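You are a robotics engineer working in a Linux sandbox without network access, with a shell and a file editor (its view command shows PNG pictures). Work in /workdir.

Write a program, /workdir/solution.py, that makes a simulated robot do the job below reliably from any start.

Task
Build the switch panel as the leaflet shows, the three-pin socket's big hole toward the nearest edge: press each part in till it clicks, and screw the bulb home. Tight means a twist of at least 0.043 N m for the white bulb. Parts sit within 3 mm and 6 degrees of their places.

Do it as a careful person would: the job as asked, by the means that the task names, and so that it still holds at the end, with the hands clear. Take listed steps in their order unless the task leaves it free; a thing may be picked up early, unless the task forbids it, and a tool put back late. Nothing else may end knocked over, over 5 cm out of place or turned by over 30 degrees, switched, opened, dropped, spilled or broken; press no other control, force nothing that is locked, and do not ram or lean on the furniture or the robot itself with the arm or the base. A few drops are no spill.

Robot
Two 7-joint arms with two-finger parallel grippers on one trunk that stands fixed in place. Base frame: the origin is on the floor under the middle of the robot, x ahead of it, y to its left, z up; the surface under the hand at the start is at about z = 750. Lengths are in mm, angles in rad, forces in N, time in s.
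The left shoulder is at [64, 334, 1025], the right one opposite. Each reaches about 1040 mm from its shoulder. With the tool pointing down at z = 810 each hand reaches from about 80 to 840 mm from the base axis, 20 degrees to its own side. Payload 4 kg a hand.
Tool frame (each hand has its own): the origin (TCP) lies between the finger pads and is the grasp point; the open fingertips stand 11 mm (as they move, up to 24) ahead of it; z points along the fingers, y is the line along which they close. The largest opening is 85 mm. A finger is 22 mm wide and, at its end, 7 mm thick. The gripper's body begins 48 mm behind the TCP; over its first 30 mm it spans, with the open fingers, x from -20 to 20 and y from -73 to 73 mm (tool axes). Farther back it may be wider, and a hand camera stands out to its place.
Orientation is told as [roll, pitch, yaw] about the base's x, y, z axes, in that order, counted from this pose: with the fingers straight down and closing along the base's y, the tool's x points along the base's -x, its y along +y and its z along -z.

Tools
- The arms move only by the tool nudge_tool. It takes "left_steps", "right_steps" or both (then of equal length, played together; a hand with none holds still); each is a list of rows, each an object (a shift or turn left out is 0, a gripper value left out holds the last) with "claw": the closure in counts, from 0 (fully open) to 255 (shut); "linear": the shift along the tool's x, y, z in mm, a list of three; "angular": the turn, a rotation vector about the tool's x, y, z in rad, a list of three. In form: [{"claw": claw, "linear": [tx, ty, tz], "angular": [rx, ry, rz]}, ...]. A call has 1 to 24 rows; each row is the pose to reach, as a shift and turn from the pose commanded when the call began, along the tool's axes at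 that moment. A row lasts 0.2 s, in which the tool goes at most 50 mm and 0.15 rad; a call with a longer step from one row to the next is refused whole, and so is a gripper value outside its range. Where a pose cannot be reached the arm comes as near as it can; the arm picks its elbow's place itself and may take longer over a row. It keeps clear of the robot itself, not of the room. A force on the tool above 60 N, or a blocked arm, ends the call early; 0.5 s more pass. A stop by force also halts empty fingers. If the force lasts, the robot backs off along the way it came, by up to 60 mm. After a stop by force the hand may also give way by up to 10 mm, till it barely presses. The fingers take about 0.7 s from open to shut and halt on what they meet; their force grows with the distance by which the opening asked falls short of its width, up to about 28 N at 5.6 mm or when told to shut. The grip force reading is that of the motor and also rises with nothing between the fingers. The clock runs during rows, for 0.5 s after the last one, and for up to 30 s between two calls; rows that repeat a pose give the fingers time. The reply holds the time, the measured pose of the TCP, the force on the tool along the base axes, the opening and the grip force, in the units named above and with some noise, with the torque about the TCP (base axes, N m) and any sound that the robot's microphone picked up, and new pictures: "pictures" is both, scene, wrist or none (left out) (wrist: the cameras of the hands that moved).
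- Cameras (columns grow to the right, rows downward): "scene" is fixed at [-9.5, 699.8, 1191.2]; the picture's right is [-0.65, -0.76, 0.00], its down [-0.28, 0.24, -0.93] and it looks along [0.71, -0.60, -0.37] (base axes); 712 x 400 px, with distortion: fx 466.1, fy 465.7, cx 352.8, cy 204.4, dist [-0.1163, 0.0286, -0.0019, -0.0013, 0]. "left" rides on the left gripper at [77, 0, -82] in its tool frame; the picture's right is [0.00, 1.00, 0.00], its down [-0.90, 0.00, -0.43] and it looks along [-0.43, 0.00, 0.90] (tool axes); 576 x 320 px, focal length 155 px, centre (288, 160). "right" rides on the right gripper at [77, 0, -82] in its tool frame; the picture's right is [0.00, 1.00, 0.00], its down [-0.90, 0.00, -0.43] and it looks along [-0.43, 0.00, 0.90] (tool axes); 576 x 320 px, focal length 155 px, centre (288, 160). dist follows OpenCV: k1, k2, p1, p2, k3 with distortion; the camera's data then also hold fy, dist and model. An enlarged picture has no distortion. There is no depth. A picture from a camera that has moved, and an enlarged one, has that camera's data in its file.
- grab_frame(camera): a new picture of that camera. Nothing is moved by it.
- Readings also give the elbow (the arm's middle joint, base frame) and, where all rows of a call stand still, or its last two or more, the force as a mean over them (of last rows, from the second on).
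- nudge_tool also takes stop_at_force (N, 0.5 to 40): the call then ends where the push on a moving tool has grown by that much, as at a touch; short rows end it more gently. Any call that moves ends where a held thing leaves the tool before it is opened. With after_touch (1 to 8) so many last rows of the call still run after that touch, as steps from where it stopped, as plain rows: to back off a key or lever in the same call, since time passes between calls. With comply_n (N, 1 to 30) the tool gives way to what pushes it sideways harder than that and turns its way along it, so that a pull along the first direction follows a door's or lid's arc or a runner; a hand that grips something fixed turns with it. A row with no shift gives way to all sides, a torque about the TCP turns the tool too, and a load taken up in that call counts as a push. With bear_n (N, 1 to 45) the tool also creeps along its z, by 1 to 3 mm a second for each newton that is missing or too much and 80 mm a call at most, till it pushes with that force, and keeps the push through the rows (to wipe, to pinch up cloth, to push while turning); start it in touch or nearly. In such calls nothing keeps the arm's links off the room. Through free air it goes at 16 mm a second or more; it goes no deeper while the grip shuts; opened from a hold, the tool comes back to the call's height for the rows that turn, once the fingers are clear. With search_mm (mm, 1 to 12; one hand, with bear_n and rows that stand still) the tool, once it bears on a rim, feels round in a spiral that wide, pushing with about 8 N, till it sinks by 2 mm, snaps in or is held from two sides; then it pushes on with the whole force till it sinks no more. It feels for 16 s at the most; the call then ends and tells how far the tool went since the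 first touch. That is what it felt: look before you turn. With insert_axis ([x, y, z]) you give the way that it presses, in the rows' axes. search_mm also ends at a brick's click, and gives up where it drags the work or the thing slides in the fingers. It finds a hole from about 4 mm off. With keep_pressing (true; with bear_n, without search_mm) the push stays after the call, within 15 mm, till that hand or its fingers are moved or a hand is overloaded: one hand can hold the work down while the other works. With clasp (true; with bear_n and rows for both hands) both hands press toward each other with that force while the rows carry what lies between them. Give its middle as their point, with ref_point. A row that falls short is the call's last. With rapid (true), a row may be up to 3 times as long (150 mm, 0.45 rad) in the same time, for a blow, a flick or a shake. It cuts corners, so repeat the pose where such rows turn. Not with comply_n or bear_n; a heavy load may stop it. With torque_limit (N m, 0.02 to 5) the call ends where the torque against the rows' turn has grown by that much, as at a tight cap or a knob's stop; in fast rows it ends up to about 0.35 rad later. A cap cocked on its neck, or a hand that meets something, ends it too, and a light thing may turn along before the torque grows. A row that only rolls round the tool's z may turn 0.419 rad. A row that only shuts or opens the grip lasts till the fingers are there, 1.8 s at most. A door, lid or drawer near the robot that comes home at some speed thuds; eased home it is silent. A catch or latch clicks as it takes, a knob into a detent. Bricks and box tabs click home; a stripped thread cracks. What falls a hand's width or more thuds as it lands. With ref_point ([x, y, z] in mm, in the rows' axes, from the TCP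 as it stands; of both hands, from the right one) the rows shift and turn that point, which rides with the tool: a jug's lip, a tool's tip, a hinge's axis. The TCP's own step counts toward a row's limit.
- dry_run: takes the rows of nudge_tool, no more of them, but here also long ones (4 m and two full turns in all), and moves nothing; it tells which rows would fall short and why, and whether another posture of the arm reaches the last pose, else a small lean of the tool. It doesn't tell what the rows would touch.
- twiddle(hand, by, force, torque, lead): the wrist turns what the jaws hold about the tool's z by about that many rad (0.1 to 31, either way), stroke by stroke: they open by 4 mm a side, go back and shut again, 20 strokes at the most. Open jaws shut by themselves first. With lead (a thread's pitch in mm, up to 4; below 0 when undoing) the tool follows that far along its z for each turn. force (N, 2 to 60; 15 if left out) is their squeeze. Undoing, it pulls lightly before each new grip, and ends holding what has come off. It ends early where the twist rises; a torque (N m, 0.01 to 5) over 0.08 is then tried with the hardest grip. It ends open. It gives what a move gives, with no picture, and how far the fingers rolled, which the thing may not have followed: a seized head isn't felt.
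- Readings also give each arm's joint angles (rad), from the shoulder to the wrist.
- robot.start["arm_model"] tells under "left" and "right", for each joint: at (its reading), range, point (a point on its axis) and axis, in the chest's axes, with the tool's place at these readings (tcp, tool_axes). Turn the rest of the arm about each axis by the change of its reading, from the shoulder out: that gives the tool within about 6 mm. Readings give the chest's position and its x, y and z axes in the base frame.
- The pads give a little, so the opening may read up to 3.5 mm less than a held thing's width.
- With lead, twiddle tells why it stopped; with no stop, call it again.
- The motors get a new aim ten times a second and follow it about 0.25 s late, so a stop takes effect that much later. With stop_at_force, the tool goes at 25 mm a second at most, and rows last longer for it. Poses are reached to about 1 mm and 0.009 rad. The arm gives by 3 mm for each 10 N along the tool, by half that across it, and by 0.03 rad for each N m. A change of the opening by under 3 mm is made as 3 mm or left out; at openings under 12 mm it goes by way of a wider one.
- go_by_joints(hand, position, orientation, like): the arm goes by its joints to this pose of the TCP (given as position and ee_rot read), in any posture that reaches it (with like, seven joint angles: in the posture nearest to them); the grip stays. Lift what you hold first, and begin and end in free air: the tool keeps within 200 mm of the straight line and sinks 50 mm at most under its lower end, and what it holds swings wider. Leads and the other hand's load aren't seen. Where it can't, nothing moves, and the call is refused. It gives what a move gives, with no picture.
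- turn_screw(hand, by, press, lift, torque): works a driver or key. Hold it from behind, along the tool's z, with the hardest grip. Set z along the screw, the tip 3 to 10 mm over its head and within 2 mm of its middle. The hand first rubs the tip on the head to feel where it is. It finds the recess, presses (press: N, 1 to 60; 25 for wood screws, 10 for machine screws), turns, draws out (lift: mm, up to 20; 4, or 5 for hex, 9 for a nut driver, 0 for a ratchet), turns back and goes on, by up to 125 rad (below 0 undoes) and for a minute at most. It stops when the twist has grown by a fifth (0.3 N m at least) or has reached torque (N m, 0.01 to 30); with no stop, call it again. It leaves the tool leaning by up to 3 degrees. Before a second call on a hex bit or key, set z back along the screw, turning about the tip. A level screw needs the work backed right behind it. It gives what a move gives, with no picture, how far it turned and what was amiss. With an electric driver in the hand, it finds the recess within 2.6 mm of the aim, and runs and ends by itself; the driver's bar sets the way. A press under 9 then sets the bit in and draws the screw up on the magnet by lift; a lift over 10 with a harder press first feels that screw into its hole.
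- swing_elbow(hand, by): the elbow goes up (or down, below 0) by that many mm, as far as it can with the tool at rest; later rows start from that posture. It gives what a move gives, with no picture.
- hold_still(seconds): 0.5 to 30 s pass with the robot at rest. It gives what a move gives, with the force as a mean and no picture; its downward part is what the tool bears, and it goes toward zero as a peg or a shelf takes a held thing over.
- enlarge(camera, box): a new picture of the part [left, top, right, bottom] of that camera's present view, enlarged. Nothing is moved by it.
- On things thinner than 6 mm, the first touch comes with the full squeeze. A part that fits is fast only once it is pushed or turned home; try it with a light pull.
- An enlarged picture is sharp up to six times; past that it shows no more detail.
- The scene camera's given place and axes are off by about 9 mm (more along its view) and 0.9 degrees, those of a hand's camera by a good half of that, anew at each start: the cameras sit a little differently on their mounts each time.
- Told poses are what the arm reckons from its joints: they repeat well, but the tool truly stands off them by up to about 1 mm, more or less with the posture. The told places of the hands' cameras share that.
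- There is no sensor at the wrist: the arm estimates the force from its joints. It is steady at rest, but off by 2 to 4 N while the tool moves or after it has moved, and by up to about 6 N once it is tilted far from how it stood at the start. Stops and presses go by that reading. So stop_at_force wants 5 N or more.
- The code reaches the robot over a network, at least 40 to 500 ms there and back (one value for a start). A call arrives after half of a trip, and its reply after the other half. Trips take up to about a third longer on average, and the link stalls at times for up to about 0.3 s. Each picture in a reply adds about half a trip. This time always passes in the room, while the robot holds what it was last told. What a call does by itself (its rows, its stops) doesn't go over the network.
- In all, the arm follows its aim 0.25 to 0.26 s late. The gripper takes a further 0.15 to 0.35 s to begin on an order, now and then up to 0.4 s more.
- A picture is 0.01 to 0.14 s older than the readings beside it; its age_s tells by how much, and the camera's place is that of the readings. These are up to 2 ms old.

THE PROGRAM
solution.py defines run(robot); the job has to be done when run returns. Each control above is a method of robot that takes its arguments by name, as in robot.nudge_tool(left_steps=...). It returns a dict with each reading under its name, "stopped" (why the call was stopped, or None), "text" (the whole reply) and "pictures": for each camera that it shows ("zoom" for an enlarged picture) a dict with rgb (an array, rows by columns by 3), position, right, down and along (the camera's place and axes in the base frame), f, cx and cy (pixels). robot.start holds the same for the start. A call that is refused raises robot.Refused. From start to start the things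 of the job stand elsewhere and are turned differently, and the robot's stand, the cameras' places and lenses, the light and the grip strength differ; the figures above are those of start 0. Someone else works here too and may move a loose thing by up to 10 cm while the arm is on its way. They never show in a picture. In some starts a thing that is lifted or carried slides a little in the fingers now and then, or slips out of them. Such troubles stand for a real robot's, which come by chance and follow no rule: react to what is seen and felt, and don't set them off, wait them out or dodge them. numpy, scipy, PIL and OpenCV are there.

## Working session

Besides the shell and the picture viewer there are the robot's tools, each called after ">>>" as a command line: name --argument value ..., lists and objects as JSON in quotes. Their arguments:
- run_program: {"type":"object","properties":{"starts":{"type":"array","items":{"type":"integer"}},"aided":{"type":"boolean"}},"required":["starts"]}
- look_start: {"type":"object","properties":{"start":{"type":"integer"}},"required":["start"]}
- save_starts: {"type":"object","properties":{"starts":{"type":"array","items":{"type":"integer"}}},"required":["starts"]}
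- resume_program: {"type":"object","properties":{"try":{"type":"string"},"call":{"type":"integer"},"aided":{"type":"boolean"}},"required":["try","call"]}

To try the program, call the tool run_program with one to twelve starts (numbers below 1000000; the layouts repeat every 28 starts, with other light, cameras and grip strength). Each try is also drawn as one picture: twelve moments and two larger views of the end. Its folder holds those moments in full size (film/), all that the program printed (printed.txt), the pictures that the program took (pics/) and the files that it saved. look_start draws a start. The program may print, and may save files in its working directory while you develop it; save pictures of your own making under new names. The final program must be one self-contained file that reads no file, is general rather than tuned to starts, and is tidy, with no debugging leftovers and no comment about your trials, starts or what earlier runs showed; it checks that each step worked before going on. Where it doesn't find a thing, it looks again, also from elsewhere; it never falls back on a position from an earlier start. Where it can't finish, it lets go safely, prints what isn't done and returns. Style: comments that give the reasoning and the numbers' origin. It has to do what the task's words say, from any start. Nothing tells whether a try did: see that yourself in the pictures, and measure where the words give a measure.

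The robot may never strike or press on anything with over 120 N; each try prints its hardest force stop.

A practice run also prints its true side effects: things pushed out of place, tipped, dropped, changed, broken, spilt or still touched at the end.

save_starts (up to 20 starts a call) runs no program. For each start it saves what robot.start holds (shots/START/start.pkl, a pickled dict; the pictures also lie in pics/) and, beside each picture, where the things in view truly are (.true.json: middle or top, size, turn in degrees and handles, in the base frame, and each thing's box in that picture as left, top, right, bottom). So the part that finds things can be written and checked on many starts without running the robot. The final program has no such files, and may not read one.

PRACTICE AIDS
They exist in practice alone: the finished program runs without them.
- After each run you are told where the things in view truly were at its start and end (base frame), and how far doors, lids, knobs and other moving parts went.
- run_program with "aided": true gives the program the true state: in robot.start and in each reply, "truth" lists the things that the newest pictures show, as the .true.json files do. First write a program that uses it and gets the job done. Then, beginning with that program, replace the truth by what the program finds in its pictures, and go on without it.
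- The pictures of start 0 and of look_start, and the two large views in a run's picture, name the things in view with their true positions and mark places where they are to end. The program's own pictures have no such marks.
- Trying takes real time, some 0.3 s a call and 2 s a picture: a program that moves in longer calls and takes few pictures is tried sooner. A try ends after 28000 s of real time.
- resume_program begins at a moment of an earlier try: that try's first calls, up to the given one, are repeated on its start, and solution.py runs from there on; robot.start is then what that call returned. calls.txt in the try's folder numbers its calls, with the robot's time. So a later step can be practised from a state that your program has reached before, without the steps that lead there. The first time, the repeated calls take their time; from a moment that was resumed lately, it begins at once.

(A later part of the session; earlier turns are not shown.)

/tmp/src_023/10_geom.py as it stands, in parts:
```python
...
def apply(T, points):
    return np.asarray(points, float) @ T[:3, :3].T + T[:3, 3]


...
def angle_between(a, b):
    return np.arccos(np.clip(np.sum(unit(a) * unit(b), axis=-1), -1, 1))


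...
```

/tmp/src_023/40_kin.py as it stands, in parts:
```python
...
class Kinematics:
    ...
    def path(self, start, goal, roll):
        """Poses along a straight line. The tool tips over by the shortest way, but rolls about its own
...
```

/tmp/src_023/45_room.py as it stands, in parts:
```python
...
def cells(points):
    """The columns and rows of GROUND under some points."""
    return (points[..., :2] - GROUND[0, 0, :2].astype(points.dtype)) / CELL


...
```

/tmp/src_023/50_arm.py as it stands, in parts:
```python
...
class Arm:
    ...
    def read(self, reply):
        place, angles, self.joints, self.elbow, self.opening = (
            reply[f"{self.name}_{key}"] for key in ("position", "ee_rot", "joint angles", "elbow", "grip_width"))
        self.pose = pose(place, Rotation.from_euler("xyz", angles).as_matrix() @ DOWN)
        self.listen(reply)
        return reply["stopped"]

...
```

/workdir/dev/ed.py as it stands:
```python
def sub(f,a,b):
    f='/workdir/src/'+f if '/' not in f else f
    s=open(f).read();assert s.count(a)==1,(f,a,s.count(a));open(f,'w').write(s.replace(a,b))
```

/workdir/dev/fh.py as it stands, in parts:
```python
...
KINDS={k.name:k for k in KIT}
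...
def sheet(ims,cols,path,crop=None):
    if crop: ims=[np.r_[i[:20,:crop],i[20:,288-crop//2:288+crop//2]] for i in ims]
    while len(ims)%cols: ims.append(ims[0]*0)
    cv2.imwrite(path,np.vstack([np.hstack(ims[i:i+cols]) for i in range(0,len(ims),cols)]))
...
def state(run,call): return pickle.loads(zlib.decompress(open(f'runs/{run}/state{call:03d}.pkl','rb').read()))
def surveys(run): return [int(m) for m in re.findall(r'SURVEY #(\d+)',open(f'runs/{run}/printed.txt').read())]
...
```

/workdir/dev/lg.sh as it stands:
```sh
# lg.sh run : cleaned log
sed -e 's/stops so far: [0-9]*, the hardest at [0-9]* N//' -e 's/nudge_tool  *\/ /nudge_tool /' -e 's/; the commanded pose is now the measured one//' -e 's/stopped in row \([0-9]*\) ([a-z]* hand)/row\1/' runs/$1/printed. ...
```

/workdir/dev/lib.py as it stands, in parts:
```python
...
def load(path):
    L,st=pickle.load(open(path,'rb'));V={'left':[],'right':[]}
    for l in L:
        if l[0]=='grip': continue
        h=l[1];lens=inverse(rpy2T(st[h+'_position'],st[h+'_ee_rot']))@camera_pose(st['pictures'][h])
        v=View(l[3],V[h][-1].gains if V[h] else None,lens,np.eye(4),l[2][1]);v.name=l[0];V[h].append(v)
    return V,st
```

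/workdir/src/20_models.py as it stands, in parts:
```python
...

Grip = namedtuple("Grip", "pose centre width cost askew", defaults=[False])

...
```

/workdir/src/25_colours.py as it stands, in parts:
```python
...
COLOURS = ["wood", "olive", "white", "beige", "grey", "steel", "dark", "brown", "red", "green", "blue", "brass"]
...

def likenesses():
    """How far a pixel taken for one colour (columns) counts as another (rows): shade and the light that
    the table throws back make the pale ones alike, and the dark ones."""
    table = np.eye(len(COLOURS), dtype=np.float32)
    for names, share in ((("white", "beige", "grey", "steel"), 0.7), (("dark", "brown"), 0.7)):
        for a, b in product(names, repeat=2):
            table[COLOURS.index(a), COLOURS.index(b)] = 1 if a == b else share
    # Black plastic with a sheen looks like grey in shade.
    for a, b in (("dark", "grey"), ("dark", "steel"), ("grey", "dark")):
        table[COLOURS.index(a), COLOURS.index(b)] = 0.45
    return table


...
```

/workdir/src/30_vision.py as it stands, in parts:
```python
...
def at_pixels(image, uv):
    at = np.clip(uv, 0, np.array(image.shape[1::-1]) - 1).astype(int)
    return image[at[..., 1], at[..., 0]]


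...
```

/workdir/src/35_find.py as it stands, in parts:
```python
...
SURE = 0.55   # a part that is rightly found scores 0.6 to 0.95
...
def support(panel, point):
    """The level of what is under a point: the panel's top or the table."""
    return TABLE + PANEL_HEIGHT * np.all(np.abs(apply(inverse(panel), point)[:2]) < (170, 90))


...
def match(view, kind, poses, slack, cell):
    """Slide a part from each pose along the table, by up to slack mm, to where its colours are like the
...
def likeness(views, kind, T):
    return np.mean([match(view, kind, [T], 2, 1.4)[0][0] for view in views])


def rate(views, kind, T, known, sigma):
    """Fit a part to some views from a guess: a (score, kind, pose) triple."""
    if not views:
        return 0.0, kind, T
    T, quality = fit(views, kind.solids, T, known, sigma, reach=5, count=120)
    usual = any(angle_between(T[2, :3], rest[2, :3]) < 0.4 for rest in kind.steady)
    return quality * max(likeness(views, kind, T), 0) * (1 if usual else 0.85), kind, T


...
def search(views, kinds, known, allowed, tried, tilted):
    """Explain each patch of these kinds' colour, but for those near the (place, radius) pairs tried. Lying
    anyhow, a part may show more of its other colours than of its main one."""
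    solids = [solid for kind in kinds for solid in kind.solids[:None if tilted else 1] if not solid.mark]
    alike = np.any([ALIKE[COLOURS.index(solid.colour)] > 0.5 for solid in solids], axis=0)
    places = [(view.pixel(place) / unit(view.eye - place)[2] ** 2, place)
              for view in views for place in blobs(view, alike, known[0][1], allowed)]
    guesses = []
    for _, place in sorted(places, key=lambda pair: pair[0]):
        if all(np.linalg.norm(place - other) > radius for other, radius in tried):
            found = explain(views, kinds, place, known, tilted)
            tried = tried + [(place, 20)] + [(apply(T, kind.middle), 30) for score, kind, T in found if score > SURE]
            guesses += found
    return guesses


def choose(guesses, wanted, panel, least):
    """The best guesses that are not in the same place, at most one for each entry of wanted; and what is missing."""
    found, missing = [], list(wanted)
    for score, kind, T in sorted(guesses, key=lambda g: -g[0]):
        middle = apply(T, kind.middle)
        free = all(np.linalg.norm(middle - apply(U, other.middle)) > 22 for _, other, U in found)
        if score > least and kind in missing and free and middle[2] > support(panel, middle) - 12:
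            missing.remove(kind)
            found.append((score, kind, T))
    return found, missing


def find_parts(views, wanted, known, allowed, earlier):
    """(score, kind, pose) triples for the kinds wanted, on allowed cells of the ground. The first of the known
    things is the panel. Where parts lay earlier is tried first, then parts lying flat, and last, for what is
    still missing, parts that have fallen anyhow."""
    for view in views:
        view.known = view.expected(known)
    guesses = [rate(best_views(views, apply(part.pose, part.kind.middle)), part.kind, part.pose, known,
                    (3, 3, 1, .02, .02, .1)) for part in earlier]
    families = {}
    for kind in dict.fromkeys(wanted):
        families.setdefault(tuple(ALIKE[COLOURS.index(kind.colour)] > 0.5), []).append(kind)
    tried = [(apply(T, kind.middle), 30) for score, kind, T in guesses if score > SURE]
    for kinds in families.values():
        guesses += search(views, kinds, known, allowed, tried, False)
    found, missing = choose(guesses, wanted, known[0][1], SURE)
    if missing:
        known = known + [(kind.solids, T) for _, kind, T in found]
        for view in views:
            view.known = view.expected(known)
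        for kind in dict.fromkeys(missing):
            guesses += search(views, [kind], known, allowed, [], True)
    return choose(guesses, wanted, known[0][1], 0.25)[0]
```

```bash
cd /workdir && python3 - <<'E'
exec(open('dev/ed.py').read())
s=open('src/25_colours.py').read()
i=s.index('def likenesses')
s=s[:i]+'''# Shade and the light that the table throws back make the pale colours alike, and the dark ones.
FAMILIES = [("white", "beige", "grey", "steel"), ("dark", "brown"), ("red",), ("green",), ("blue",), ("brass",)]


def likenesses():
    """How far a pixel taken for one colour (columns) counts as another (rows)."""
    shares = {pair: 0.7 for family in FAMILIES for pair in product(family, repeat=2)}
    # Beige and grey are the farthest apart of their family; black plastic with a sheen looks like grey in shade.
    shares.update({("beige", "grey"): 0.35, ("grey", "beige"): 0.35,
                   ("dark", "grey"): 0.6, ("dark", "steel"): 0.45, ("grey", "dark"): 0.45})
    return np.array([[1 if a == b else shares.get((a, b), 0) for b in COLOURS] for a in COLOURS], np.float32)


ALIKE = likenesses()


'''
open('src/25_colours.py','w').write(s)
sub('35_find.py','''    solids = [solid for kind in kinds for solid in kind.solids[:None if tilted else 1] if not solid.mark]
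    alike = np.any([ALIKE[COLOURS.index(solid.colour)] > 0.5 for solid in solids], axis=0)
''','''    colours = {solid.colour for kind in kinds for solid in kind.solids[:None if tilted else 1] if not solid.mark}
    alike = np.isin(COLOURS, [name for family in FAMILIES if colours & set(family) for name in family])
''')
sub('35_find.py','''    families = {}
    for kind in dict.fromkeys(wanted):
        families.setdefault(tuple(ALIKE[COLOURS.index(kind.colour)] > 0.5), []).append(kind)
    tried = [(apply(T, kind.middle), 30) for score, kind, T in guesses if score > SURE]
    for kinds in families.values():
        guesses += search(views, kinds, known, allowed, tried, False)
    found, missing = choose(guesses, wanted, known[0][1], SURE)
''','''    tried = [(apply(T, kind.middle), 30) for score, kind, T in guesses if score > SURE]
    for family in FAMILIES:
        guesses += search(views, [kind for kind in dict.fromkeys(wanted) if kind.colour in family], known, allowed, tried, False)
    found, missing = choose(guesses, wanted, known[0][1], allowed, 0.45)
''')
sub('35_find.py','''    return choose(guesses, wanted, known[0][1], 0.25)[0]''','''    return choose(guesses, wanted, known[0][1], allowed, 0.25)[0]''')
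sub('35_find.py','def choose(guesses, wanted, panel, least):','def choose(guesses, wanted, panel, allowed, least):')
sub('35_find.py','''        if score > least and kind in missing and free and middle[2] > support(panel, middle) - 12:''','''        possible = middle[2] > support(panel, middle) - 12 and at_pixels(allowed, cells(middle))
        if score > least and kind in missing and free and possible:''')
sub('35_find.py','''    usual = any(angle_between(T[2, :3], rest[2, :3]) < 0.4 for rest in kind.steady)
    return quality * max(likeness(views, kind, T), 0) * (1 if usual else 0.85), kind, T''','''    # The more freedom a fit has, the better it looks, so the plainer way of lying gets the benefit.
    return quality * max(likeness(views, kind, T), 0) * (1 if lies_as(kind.steady, T) else 0.9 if lies_as(kind.rests, T) else 0.8), kind, T''')
sub('20_models.py','''Grip = namedtuple(''','''def lies_as(rests, T):
    return any(angle_between(T[2, :3], rest[2, :3]) < 0.08 for rest in rests)


Grip = namedtuple(''')
E
cat > /tmp/b2.py <<'E'
exec(open('dev/fh.py').read())
# how do the found up-directions compare with the rests?
A=collections.defaultdict(list)
for d in sorted(glob.glob('runs/02[03]_*')):
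    run=os.path.basename(d)
    for c in surveys(run)[:1]:
        for k,T,_,_ in state(run,c)['loose']:
            K=KINDS[k];u=T[2,:3];i=np.argmin([angle_between(u,r[2,:3]) for r in K.rests]);A[k,i].append(angle_between(u,K.rests[i][2,:3]))
for k,v in sorted(A.items()): print(k,len(v),np.percentile(v,[50,90,100]))
E
python3 /tmp/b2.py
```

```text
('batten holder', np.int64(0)) 15 [0. 0. 0.]
('black plug', np.int64(0)) 15 [0. 0. 0.]
('blue knob', np.int64(0)) 15 [0. 0. 0.]
('bulb', np.int64(0)) 15 [0.   0.01 0.01]
('fan regulator', np.int64(0)) 15 [0. 0. 0.]
('fuse', np.int64(1)) 45 [0. 0. 0.]
('green plug', np.int64(0)) 15 [0. 0. 0.]
('red indicator', np.int64(1)) 15 [0. 0. 0.]
('three-pin socket', np.int64(0)) 15 [0. 0. 0.]
('two-pin socket', np.int64(0)) 15 [0. 0. 0.]
('white switch', np.int64(0)) 1 [0. 0. 0.]
('white switch', np.int64(1)) 89 [0. 0. 0.]
```

```bash
cd /workdir && for d in runs/023_*; do sh dev/lg.sh $(basename $d) 400 | grep -B2 -A2 "since the first touch" | grep -vE "^--|fit" | sed 's/ F \[.*//; s/nudge_tool//' | tr -s ' ' | tr '\n' '|' | sed 's/| line #[0-9]* 14/\n&/g' ; echo; done | grep "first touch" | cut -c1-420 | head -30; sh dev/lg.sh 023_start0 200 | sed -n 8,40p
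```

```text
| line #145 14 z 836.1 err [-0.2 -0.5 8.2] 0.7 deg| #146 the left tool went since the first touch: [0.5, 0.9, -5.3] / row10: it sank and bears again, or is held from two sides| bear #146 10 ['search_mm'] z 830.8 d [ 0.6 1.1 -5.3] 1.0 deg| line #147 7 z 830.7 err [0. 0.1 3.8] 0.2 deg| line #182 z 838.1 err [ 0. -0.3 -0.1] 0.2 deg
| line #183 14 z 834.0 err [-0.3 -0.1 5.1] 0.3 deg| #184 the left tool went since the first touch: [-1.8, 0.3, -3.6] / row10: it sank and bears again, or is held from two sides| bear #184 10 ['search_mm'] z 830.4 d [-1.7 0.4 -3.6] 1.6 deg| line #185 7 z 830.3 err [0. 0. 2.4] 0.2 deg| line #456 z 832.7 err [ 0.4 -0. -0.1] 0.2 deg
| line #457 14 z 829.3 err [1.2 0.3 7.5] 0.3 deg| #458 the right tool went since the first touch: [-2.5, -2.4, -8.9] / row10: it sank and bears again, or is held from two sides| bear #458 10 ['search_mm'] z 820.6 d [-2.6 -2.4 -8.7] 2.1 deg| bear #459 20 ['comply_n'] z 814.3 d [ 0.3 -0.1 -6.3] 0.3 deg| line #628 z 843.7 err [-0.4 0.1 0.9] 0.3 deg
| line #629 14 z 837.8 err [1.3 0. 6. ] 0.6 deg| #630 the left tool went since the first touch: [-0.5, 0.0, -5.4] / row10: it sank and bears again, or is held from two sides| bear #630 10 ['search_mm'] z 832.5 d [-0.5 -0.2 -5.3] 0.7 deg| #631 heard: snap|
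| line #214 14 z 825.6 err [0.1 0.3 7.4] 0.1 deg| #215 the left tool went since the first touch: [1.5, -1.1, -8.9] / row10: it sank and bears again, or is held from two sides| bear #215 10 ['search_mm'] z 816.6 d [ 2.1 -1.8 -9. ] 0.3 deg| #216 row3: force|
| line #172 14 z 839.7 err [ 0. -0. 7.6] 0.5 deg| #173 the right tool went since the first touch: [-9.0, 3.8, -2.5]| bear #173 10 ['search_mm'] z 836.9 d [-9.2 4. -2.8] 5.5 deg| bear #174 20 ['comply_n'] z 836.3 d [-0.2 0.5 -0.6] 0.9 deg|
| line #103 14 z 830.2 err [ 0.4 -0.1 3.8] 0.3 deg| #104 the left tool went since the first touch: [-0.5, 0.2, -3.0] / row10: it sank and bears again, or is held from two sides| bear #104 10 ['search_mm'] z 827.3 d [-0.5 0.1 -2.9] 1.0 deg| line #105 7 z 827.3 err [0. 0. 1.9] 0.1 deg| #945 row5: force
| line #945 14 z 828.9 err [1.1 0.2 7.5] 0.5 deg| #946 the right tool went since the first touch: [-1.3, -2.6, -10.7] / row10: it sank and bears again, or is held from two sides| bear #946 10 ['search_mm'] z 818.0 d [ -1.2 -2.8 -10.9] 0.3 deg| #947 heard: snap|
| line #106 14 z 835.8 err [-0.5 0.1 9.2] 0.5 deg| #107 the left tool went since the first touch: [0.4, -0.1, -3.7] / row10: it sank and bears again, or is held from two sides| bear #107 10 ['search_mm'] z 829.2 d [ 1.3 0.5 -6.6] 0.6 deg| #108 row3: force| line #140 z 835.2 err [-0.1 -0.1 -0.1] 0.5 deg
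| line #141 14 z 830.1 err [0.8 0. 4. ] 0.5 deg| #142 the left tool went since the first touch: [0.4, 0.7, -3.5]| bear #142 10 ['search_mm'] z 826.5 d [ 0.5 0.6 -3.6] 1.5 deg| line #143 7 z 826.4 err [0. 0. 1.3] 0.1 deg| line #175 z 835.5 err [ 0.2 0.4 -0.6] 0.1 deg
| line #176 14 z 831.8 err [ 0.9 -0.1 4.9] 0.5 deg| #177 the left tool went since the first touch: [0.2, 0.1, -3.1] / row10: it sank and bears again, or is held from two sides| bear #177 10 ['search_mm'] z 828.7 d [ 0.4 0.2 -3.1] 0.4 deg| line #178 7 z 828.7 err [0. 0.1 2.8] 0.1 deg| #490 row5: force
| line #490 14 z 838.0 err [ 1.5 -0.2 8. ] 0.5 deg| #491 the right tool went since the first touch: [-2.5, 0.5, -7.8] / row10: it sank and bears again, or is held from two sides| bear #491 10 ['search_mm'] z 830.2 d [-2.4 1.1 -7.8] 1.1 deg| #492 heard: snap|
| line #226 14 z 822.3 err [ 0.1 -1.5 5.6] 0.3 deg| #227 the left tool went since the first touch: [-0.3, 0.5, -3.9] / row10: it sank and bears again, or is held from two sides| bear #227 10 ['search_mm'] z 818.6 d [-0.4 0.4 -3.7] 0.7 deg| #228 row3: force| #473 row5: force
| line #473 14 z 828.9 err [0.3 0.8 7.7] 0.2 deg| #474 the right tool went since the first touch: [-0.6, -2.6, -11.3] / row10: it sank and bears again, or is held from two sides| bear #474 10 ['search_mm'] z 817.6 d [ -0.2 -2.6 -11.3] 0.3 deg| #475 heard: snap|
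| line #129 14 z 827.3 err [ 0.3 -3.6 5.3] 0.2 deg| #130 the left tool went since the first touch: [-1.1, 0.4, 0.0] / row10: it sank and bears again, or is held from two sides| bear #130 10 ['search_mm'] z 827.3 d [-1. 0.5 0. ] 1.1 deg| line #135 z 832.0 err [ 0.2 -0.3 0.4] 0.5 deg
| line #136 14 z 827.8 err [ 0.6 -1.5 5.5] 0.2 deg| #137 the left tool went since the first touch: [-0.3, -1.3, -0.6]| bear #137 10 ['search_mm'] z 827.1 d [-0.6 -1.4 -0.7] 4.1 deg| line #142 z 831.6 err [ 0. -0.4 -0.2] 0.2 deg
| line #143 14 z 828.8 err [ 0. -1.6 6.2] 0.4 deg| #144 the left tool went since the first touch: [-1.2, -5.8, -0.9] / row10: it sank and bears again, or is held from two sides| bear #144 10 ['search_mm'] z 828.1 d [-0.5 -5.9 -0.7] 1.4 deg|Looking again: the fuse doesn't go into its place| #339 row5: force
| line #339 14 z 840.0 err [ 0.7 -0.2 7.8] 0.3 deg| #340 the right tool went since the first touch: [-0.2, -6.6, -5.0] / row10: it sank and bears again, or is held from two sides| bear #340 10 ['search_mm'] z 835.0 d [-0.4 -6.8 -5. ] 2.0 deg| bear #341 20 ['comply_n'] z 834.0 d [ 0.3 -0.1 -1. ] 0.3 deg| #425 row5: force
| line #425 14 z 823.0 err [ 0.4 -0.1 8. ] 0.8 deg| #426 the left tool went since the first touch: [-0.7, 1.9, -8.9] / row10: it sank and bears again, or is held from two sides| bear #426 10 ['search_mm'] z 813.9 d [-1. 2. -9.1] 1.8 deg| line #427 7 z 813.9 err [0. 0.1 1.9] 0.2 deg|
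| line #73 14 z 833.8 err [0.6 0.8 7.4] 0.5 deg| #74 the left tool went since the first touch: [-2.7, -1.3, -5.7] / row10: it sank and bears again, or is held from two sides| bear #74 10 ['search_mm'] z 828.2 d [-2.5 -1.3 -5.6] 1.6 deg| line #75 7 z 828.1 err [0.1 0.1 2.7] 0.1 deg| line #108 z 834.9 err [0.6 0.1 0.2] 0.2 deg
| line #109 14 z 831.9 err [0.4 0.2 6.4] 0.4 deg| #110 the left tool went since the first touch: [-2.2, 1.2, -5.3] / row10: it sank and bears again, or is held from two sides| bear #110 10 ['search_mm'] z 826.4 d [-2.3 1.2 -5.5] 1.4 deg| line #111 7 z 826.4 err [0. 0. 1.9] 0.1 deg| line #145 z 835.1 err [ 0.2 -0.3 0.5] 0.5 deg
| line #146 14 z 831.7 err [ 0.6 -0.2 6.4] 0.5 deg| #147 the left tool went since the first touch: [-2.7, 0.1, -4.6] / row10: it sank and bears again, or is held from two sides| bear #147 10 ['search_mm'] z 827.1 d [-2.8 0. -4.6] 1.4 deg| line #148 7 z 827.1 err [0. 0.1 2.8] 0.2 deg| #307 row5: force
| line #307 14 z 822.7 err [-0.1 -0.5 7.5] 0.5 deg| #308 the left tool went since the first touch: [-0.1, -1.2, -5.1] / row10: it sank and bears again, or is held from two sides| bear #308 10 ['search_mm'] z 817.4 d [-0.4 -1.2 -5.3] 1.2 deg| line #309 7 z 817.3 err [0. 0.1 3.1] 0.1 deg| line #391 z 832.1 err [ 0.6 -0.8 -0. ] 0.4 deg
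| line #392 14 z 828.2 err [-0.1 0.2 7.1] 0.4 deg| #393 the right tool went since the first touch: [-1.0, -2.1, -9.0] / row10: it sank and bears again, or is held from two sides| bear #393 10 ['search_mm'] z 819.2 d [-0.8 -2.5 -9. ] 1.8 deg| #394 heard: snap|
  t=107 #57 fuse left [504.4 250.4 762. ] 50v > 40 (-62, 42, 13) w 60 short 5.8 cost 2.3  slack 16
    fit4 see_part q 0.40 [504.2 251.9 761.6] [-0.3  1.5 -0.4  0.1 -0.1 -0.1]
Looking again: the fuse isn't where it was seen
    fit5 check_panel q 0.92 [698.8  60.9 792. ] [ 0.3  0.2  0.  -0.   0.  -0. ]
  SURVEY #94 18 missing [] low [('black plug', [698.0, -336.0, 763.0], 0.4), ('two-pin socket', [606.0, -321.0, 766.0], 0.4)]
  NEW []
  t=139 #94 fuse left [503.7 250.5 761.3] 50v > 40 (-62, 42, 13) w 60 short 5.8 cost 2.6  slack 16
    fit6 see_part q 0.86 [503.7 249.8 760.5] [ 0.  -0.7 -0.8  0.   0.  -1.4]
    line #98 9 z 770.3 err [ 0.6 -0.1 -0.2] 0.3 deg F [ 1.9 -0.8 -0.2] w 76.0
    fit7 see_held q 0.95 [740.3 122.3 850.7] [ 0.  -0.3 -0.2  0.   0.   0.1]
    fit8 see_held q 0.93 [740.3 122.3 850.3] [-0.  -0.3 -0.6  0.1  0.   0.1]
    fit9 see_panel q 0.86 [698.1  58.6 791.5] [-0.7 -2.3 -0.5  0.  -0.   0.1]
    line #106  z 834.9 err [ 0.8  0.2 -0.3] 0.4 deg F [ 1.7 -0.7  0.9] w 60.0
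    line #107  z 835.5 err [-0.6 -0.3  0.3] 0.5 deg F [ 2.9 -1.2  0.5] w 60.0
    line #108 14 z 829.2 err [ 0.4 -0.3  3.3] 0.4 deg F [ 1.6 -0.3  5.6] w 60.0
    line #109 7 z 827.0 err [ 0.  -0.3  2.1] 0.2 deg F [-0.6  0.1  8.1] w 60.0
    fit10 see_panel q 0.88 [699.1  60.2 791.4] [ 0.3 -0.8 -0.6  0.   0.   0.1]
      #116 nudge_tool row4: force
    line #116 6 z 859.6 err [ 0.6 -0.1  5.7] 0.6 deg F [ 1.  -0.1  2. ] w 0.0
      #117 nudge_tool heard: snap
    bear #117 30 ['comply_n'] z 853.9 d [-0.9 -0.1 -5.7] 1.2 deg F [-2.6 -0.3 28.4] w 0.0
    pressed 30 left 20
  t=203 #118 fuse left [862.4 460.3 761.9] 30 > 29 [501.  250.8 762. ] w 60 short 0.0 cost 4.6  slack 16
    fit11 see_part q 0.93 [864.3 459.  761.8] [ 1.8 -1.3 -0.2  0.1  0.3 -0. ]
    line #122 9 z 775.4 err [-0.2 -0.7  0.1] 0.4 deg F [-0.7  0.6  1.4] w 76.0
    fit12 see_held q 0.92 [501.1 250.6 797.4] [ 0.1 -0.  -0.3 -0.4  0.3  0.1]
    fit13 see_held q 0.87 [501.  250.5 797.7] [ 0.  -0.2 -0.  -1.7  1.1  0.1]
    line #128 6 z 776.2 err [ 0.6 -0.4  1.7] 0.4 deg F [-0.6 -1.5  4.9] w 60.0
    letgo jumped [ 0.   0.3 -2.1]
  t=223 #130 fuse left [501.6 250.4 762. ] 50v > 40 (-104, 42, 13) w 60 short 5.8 cost 2.3  slack 16
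    fit14 see_part q 0.43 [504.7 253.5 761.8] [ 3.1  3.2 -0.2 -0.   0.1 -0.1]
    line #135 9 z 771.8 err [-0.2 -0.4  0. ] 0.3 deg F [ 3.3 -0.7  0.2] w 76.0
    fit15 see_held q 0.45 [740.8 163.7 851.9] [ 0.1 -1.3  0.1  0.1  0.   0. ]
```

```bash
cd /workdir && cat > dev/ins.py <<'E'
import re,glob,sys,collections,numpy as np
DEP={'fuse':11,'batten holder':12,'blue knob':9,'green plug':13,'black plug':13,'bulb':11.3}
R=collections.defaultdict(list)
for d in sorted(glob.glob('runs/%s_*'%sys.argv[1])):
    for blk in re.split(r'\n  t=',open(d+'/printed.txt').read())[1:]:
        m=re.match(r'\d+ #(\d+) (.*?) (left|right) .*short ([\d.]+)',blk);k,short=m[2],float(m[4]);dep=DEP.get(k,16)
        L=list(re.finditer(r'line #\d+ 14 z ([\d.]+) err \[(.*?)\]',blk))
        if not L: continue
        l=L[-1];e=float(l[2].split()[2]);z0=float(l[1])-e-max(dep-8,short-1);rest=blk[l.end():];inhand=rest.split('see_panel')[0]
        zs=re.findall(r' z ([\d.]+)',inhand);h=float(zs[-1])-z0 if zs else e
        R[k,short>0].append((round(h,1),bool(re.search('snap|click',inhand)),len(re.findall('pressed',rest)),round(e,1),short,d[-7:]+'#'+m[1]))
for k,v in sorted(R.items()):
    c=[x[0] for x in v if x[1]];n=[x for x in v if not x[1]]
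    print(k,len(v),'clicked',len(c),np.percentile(c,[0,50,100]) if c else '','first err',np.percentile([x[3] for x in v],[10,50,90]).round(1))
    if n: print('     no click (h,short,presses):',[(x[0],x[4],x[2]) for x in sorted(n)][-12:])
E
python3 dev/ins.py 023; sh dev/lg.sh 023_start12 200 | grep -B9 -A12 "#173" | cut -c1-150
```

```text
('batten holder', False) 10 clicked 8 [-2.2  0.3  1.4] first err [-0.5 -0.2  7.6]
     no click (h,short,presses): [(5.8, 0.0, 1), (8.2, 0.0, 2)]
('black plug', False) 10 clicked 9 [-0.2  0.6  1.1] first err [3.3 4.2 4.6]
     no click (h,short,presses): [(8.1, 0.0, 3)]
('black plug', True) 1 clicked 0  first err [5.3 5.3 5.3]
     no click (h,short,presses): [(7.1, 5.2, 3)]
('blue knob', False) 10 clicked 10 [-5.9  -1.45 -0.7 ] first err [-0.7 -0.2  0.4]
('bulb', False) 9 clicked 0  first err [-0.3  0.1  0.5]
     no click (h,short,presses): [(-0.4, 0.0, 0), (-0.3, 0.0, 0), (-0.3, 0.0, 0), (-0.2, 0.0, 0), (0.0, 0.0, 0), (0.1, 0.0, 0), (0.2, 0.0, 0), (0.3, 0.0, 0), (0.6, 0.0, 0)]
('fan regulator', False) 7 clicked 7 [-0.7 -0.3  0.2] first err [-0.8 -0.5  0.4]
('fan regulator', True) 3 clicked 0  first err [-0.3  0.   0.2]
     no click (h,short,presses): [(4.7, 6.4, 1), (5.3, 7.2, 1), (5.9, 5.9, 1)]
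('fuse', False) 6 clicked 6 [-0.5  0.   0.5] first err [3.4 3.8 4.4]
('fuse', True) 28 clicked 0  first err [2.7 3.4 6.7]
     no click (h,short,presses): [(6.2, 5.8, 1), (6.2, 5.8, 1), (6.2, 5.8, 1), (6.4, 5.8, 1), (6.5, 5.8, 1), (6.5, 5.8, 1), (6.6, 5.8, 1), (6.6, 5.8, 1), (7.0, 5.8, 1), (7.3, 5.8, 1), (7.4, 5.8, 1), (7.6, 5.8, 1)]
('green plug', False) 10 clicked 10 [-0.2   0.65  2.6 ] first err [2.1 3.  5. ]
('red indicator', True) 10 clicked 0  first err [1.8 2.6 2.8]
     no click (h,short,presses): [(4.5, 6.0, 1), (5.1, 6.0, 1), (5.3, 4.8, 1), (5.5, 6.0, 1), (5.7, 6.0, 1), (5.7, 7.0, 1), (5.8, 6.0, 1), (5.9, 6.0, 1), (6.0, 6.0, 1), (6.7, 7.0, 1)]
('three-pin socket', False) 5 clicked 4 [-0.1  -0.05  0.  ] first err [-0.8 -0.5  0.2]
     no click (h,short,presses): [(3.8, 0.0, 1)]
('three-pin socket', True) 5 clicked 0  first err [-0.1  0.3  0.6]
     no click (h,short,presses): [(3.5, 4.3, 1), (3.8, 4.3, 1), (4.6, 4.3, 1), (5.7, 5.9, 1), (7.2, 7.2, 1)]
('two-pin socket', False) 9 clicked 8 [-0.8 -0.5  0.7] first err [0.1 0.6 7.5]
     no click (h,short,presses): [(0.5, 0.0, 1)]
('two-pin socket', True) 1 clicked 0  first err [0.1 0.1 0.1]
     no click (h,short,presses): [(6.4, 5.9, 1)]
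('white switch', False) 5 clicked 5 [-0.6 -0.5  0.4] first err [2.4 2.6 3.1]
('white switch', True) 55 clicked 0  first err [2.4 2.9 3.7]
     no click (h,short,presses): [(7.0, 6.0, 1), (7.2, 6.0, 1), (7.3, 7.0, 1), (7.6, 8.8, 1), (7.9, 8.8, 1), (7.9, 8.8, 1), (8.1, 8.8, 1), (8.2, 8.8, 1), (8.2, 8.8, 1), (8.7, 8.8, 1), (9.9, 6.0, 1), (10.1, 9.0, 1)]
    fit34 see_square q 0.80 [ 373.9 -418.8  761.9] [-0.   0.  -0.  -0.   0.  -3.6]
  t=291 #159 batten holder right [ 374.  -418.8  761.9] 10 > 10 (126, 42, 0) w 37.8 short 0.0 cost 0.0  slack 16
    fit35 see_part q 0.93 [ 373.9 -418.1  762.1] [-0.1  0.7  0.1  0.1 -0.  -0. ]
    line #164 9 z 797.5 err [-0.1  0.2 -0.3] 0.1 deg F [-0.4  0.3  0.2] w 54.0
    fit36 see_held q 0.66 [ 691.6 -153.8  839.2] [ 0.5 -0.2 -0.  -0.   0.1 -0. ]
    fit37 see_held q 0.69 [ 691.9 -154.   839.5] [ 0.8 -0.3  0.3 -0.1 -0.  -0. ]
    fit38 see_panel q 0.96 [629.  -36.8 792.2] [ 0.2  0.   0.2  0.  -0.   0. ]
    line #171  z 843.5 err [0.  0.4 0.4] 0.5 deg F [0.2 2.1 0.3] w 37.7
    line #172 14 z 839.7 err [ 0.  -0.   7.6] 0.5 deg F [-3.3  0.2 11.1] w 37.7
      #173 nudge_tool the right tool went since the first touch: [-9.0, 3.8, -2.5]
    bear #173 10 ['search_mm'] z 836.9 d [-9.2  4.  -2.8] 5.5 deg F [-2.   2.9  7.7] w 37.2
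    bear #174 20 ['comply_n'] z 836.3 d [-0.2  0.5 -0.6] 0.9 deg F [-2.4  1.7 18.4] w 36.8
    fit39 see_panel q 0.95 [628.5 -37.2 791.5] [-0.3 -0.4 -0.5  0.1 -0.1 -0.1]
      #180 nudge_tool row4: force
    line #180 6 z 861.9 err [ 0.3 -0.7 12.8] 0.5 deg F [-1.   2.   1.8] w 25.2
    bear #181 30 ['comply_n'] z 858.5 d [ 7.4  3.  -3.4] 2.7 deg F [ 0.5  1.8 29.5] w 29.3
      #182 nudge_tool row4: the held thing left the tool
    pressed 30 right 10
    fit40 see_panel q 0.99 [629.1 -37.7 791.7] [ 0.4 -0.9 -0.3  0.   0.   0. ]
      #186 nudge_tool row5: force
    line #186 6 z 850.9 err [ 0.1 -0.1  1.6] 0.3 deg F [ 0.3 -0.2  1.9] w 23.9
      #187 nudge_tool heard: snap
    bear #187 38 ['comply_n'] z 849.5 d [ 0.4  0.6 -1.4] 0.4 deg F [-2.8  0.  36.9] w 25.2
```

```bash
cd /workdir && for s in 12 6 4 15 0 5; do grep -E "see_square" runs/023_start$s/printed.txt | cut -c1-90 | awk -v s=$s '{printf "%s %s q%s %s | ", s,$1,$4,$NF}'; echo; done; cat > /tmp/a.py <<'E'
exec(open('dev/fh.py').read())
ims=[]
for s in(12,6,4,15):
    run='023_start%d'%s;R=[r for r in pickle.load(open(f'runs/{run}/fits.pkl','rb'))];sq=[r for r in R if r['who']=='see_square'];b=max(sq,key=lambda r:r['q'])
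    ims.append(cv2.imread(f'runs/{run}/f%03d.jpg'%b['n']));h=[r for r in R if r['who']=='see_held' and r['solids']=='batten holder'][0]
    ims.append(cv2.imread(f'runs/{run}/f%03d.jpg'%h['n']))
sheet(ims,2,'view/a.png')
E
python3 /tmp/a.py
```

```text
12 fit29 q0.75 -18.1] | 12 fit30 q0.10 -2.9] | 12 fit31 q0.08 1.] | 12 fit32 q0.07 1.3] | 12 fit33 q0.87 10.7] | 12 fit34 q0.80 -3.6] | 
6 fit67 q0.19 0.] | 6 fit68 q0.98 10.6] | 6 fit69 q0.94 -3.9] | 6 fit70 q0.92 -18.5] | 6 fit71 q0.07 -0.4] | 6 fit72 q0.12 0.8] | 
4 fit36 q0.87 7.6] | 4 fit37 q0.85 -6.7] | 4 fit38 q0.09 -3.1] | 4 fit39 q0.10 0.] | 4 fit40 q0.27 ] | 4 fit41 q0.29 0.6] | 
15 fit39 q0.14 1.5] | 15 fit40 q0.14 -0.6] | 15 fit41 q0.05 -1.6] | 15 fit42 q0.05 0.6] | 15 fit43 q0.65 7.8] | 15 fit44 q0.64 ] | 
0 fit38 q0.84 -21.1] | 0 fit39 q0.08 -0.7] | 0 fit40 q0.05 1.3] | 0 fit41 q0.18 2.7] | 0 fit42 q0.88 7.6] | 0 fit43 q0.87 -6.9] | 
5 fit32 q0.08 -0.3] | 5 fit33 q0.08 0.5] | 5 fit34 q0.95 16.1] | 5 fit35 q0.99 2.1] | 5 fit36 q0.96 -12.2] | 5 fit37 q0.10 -2.1] | 
```

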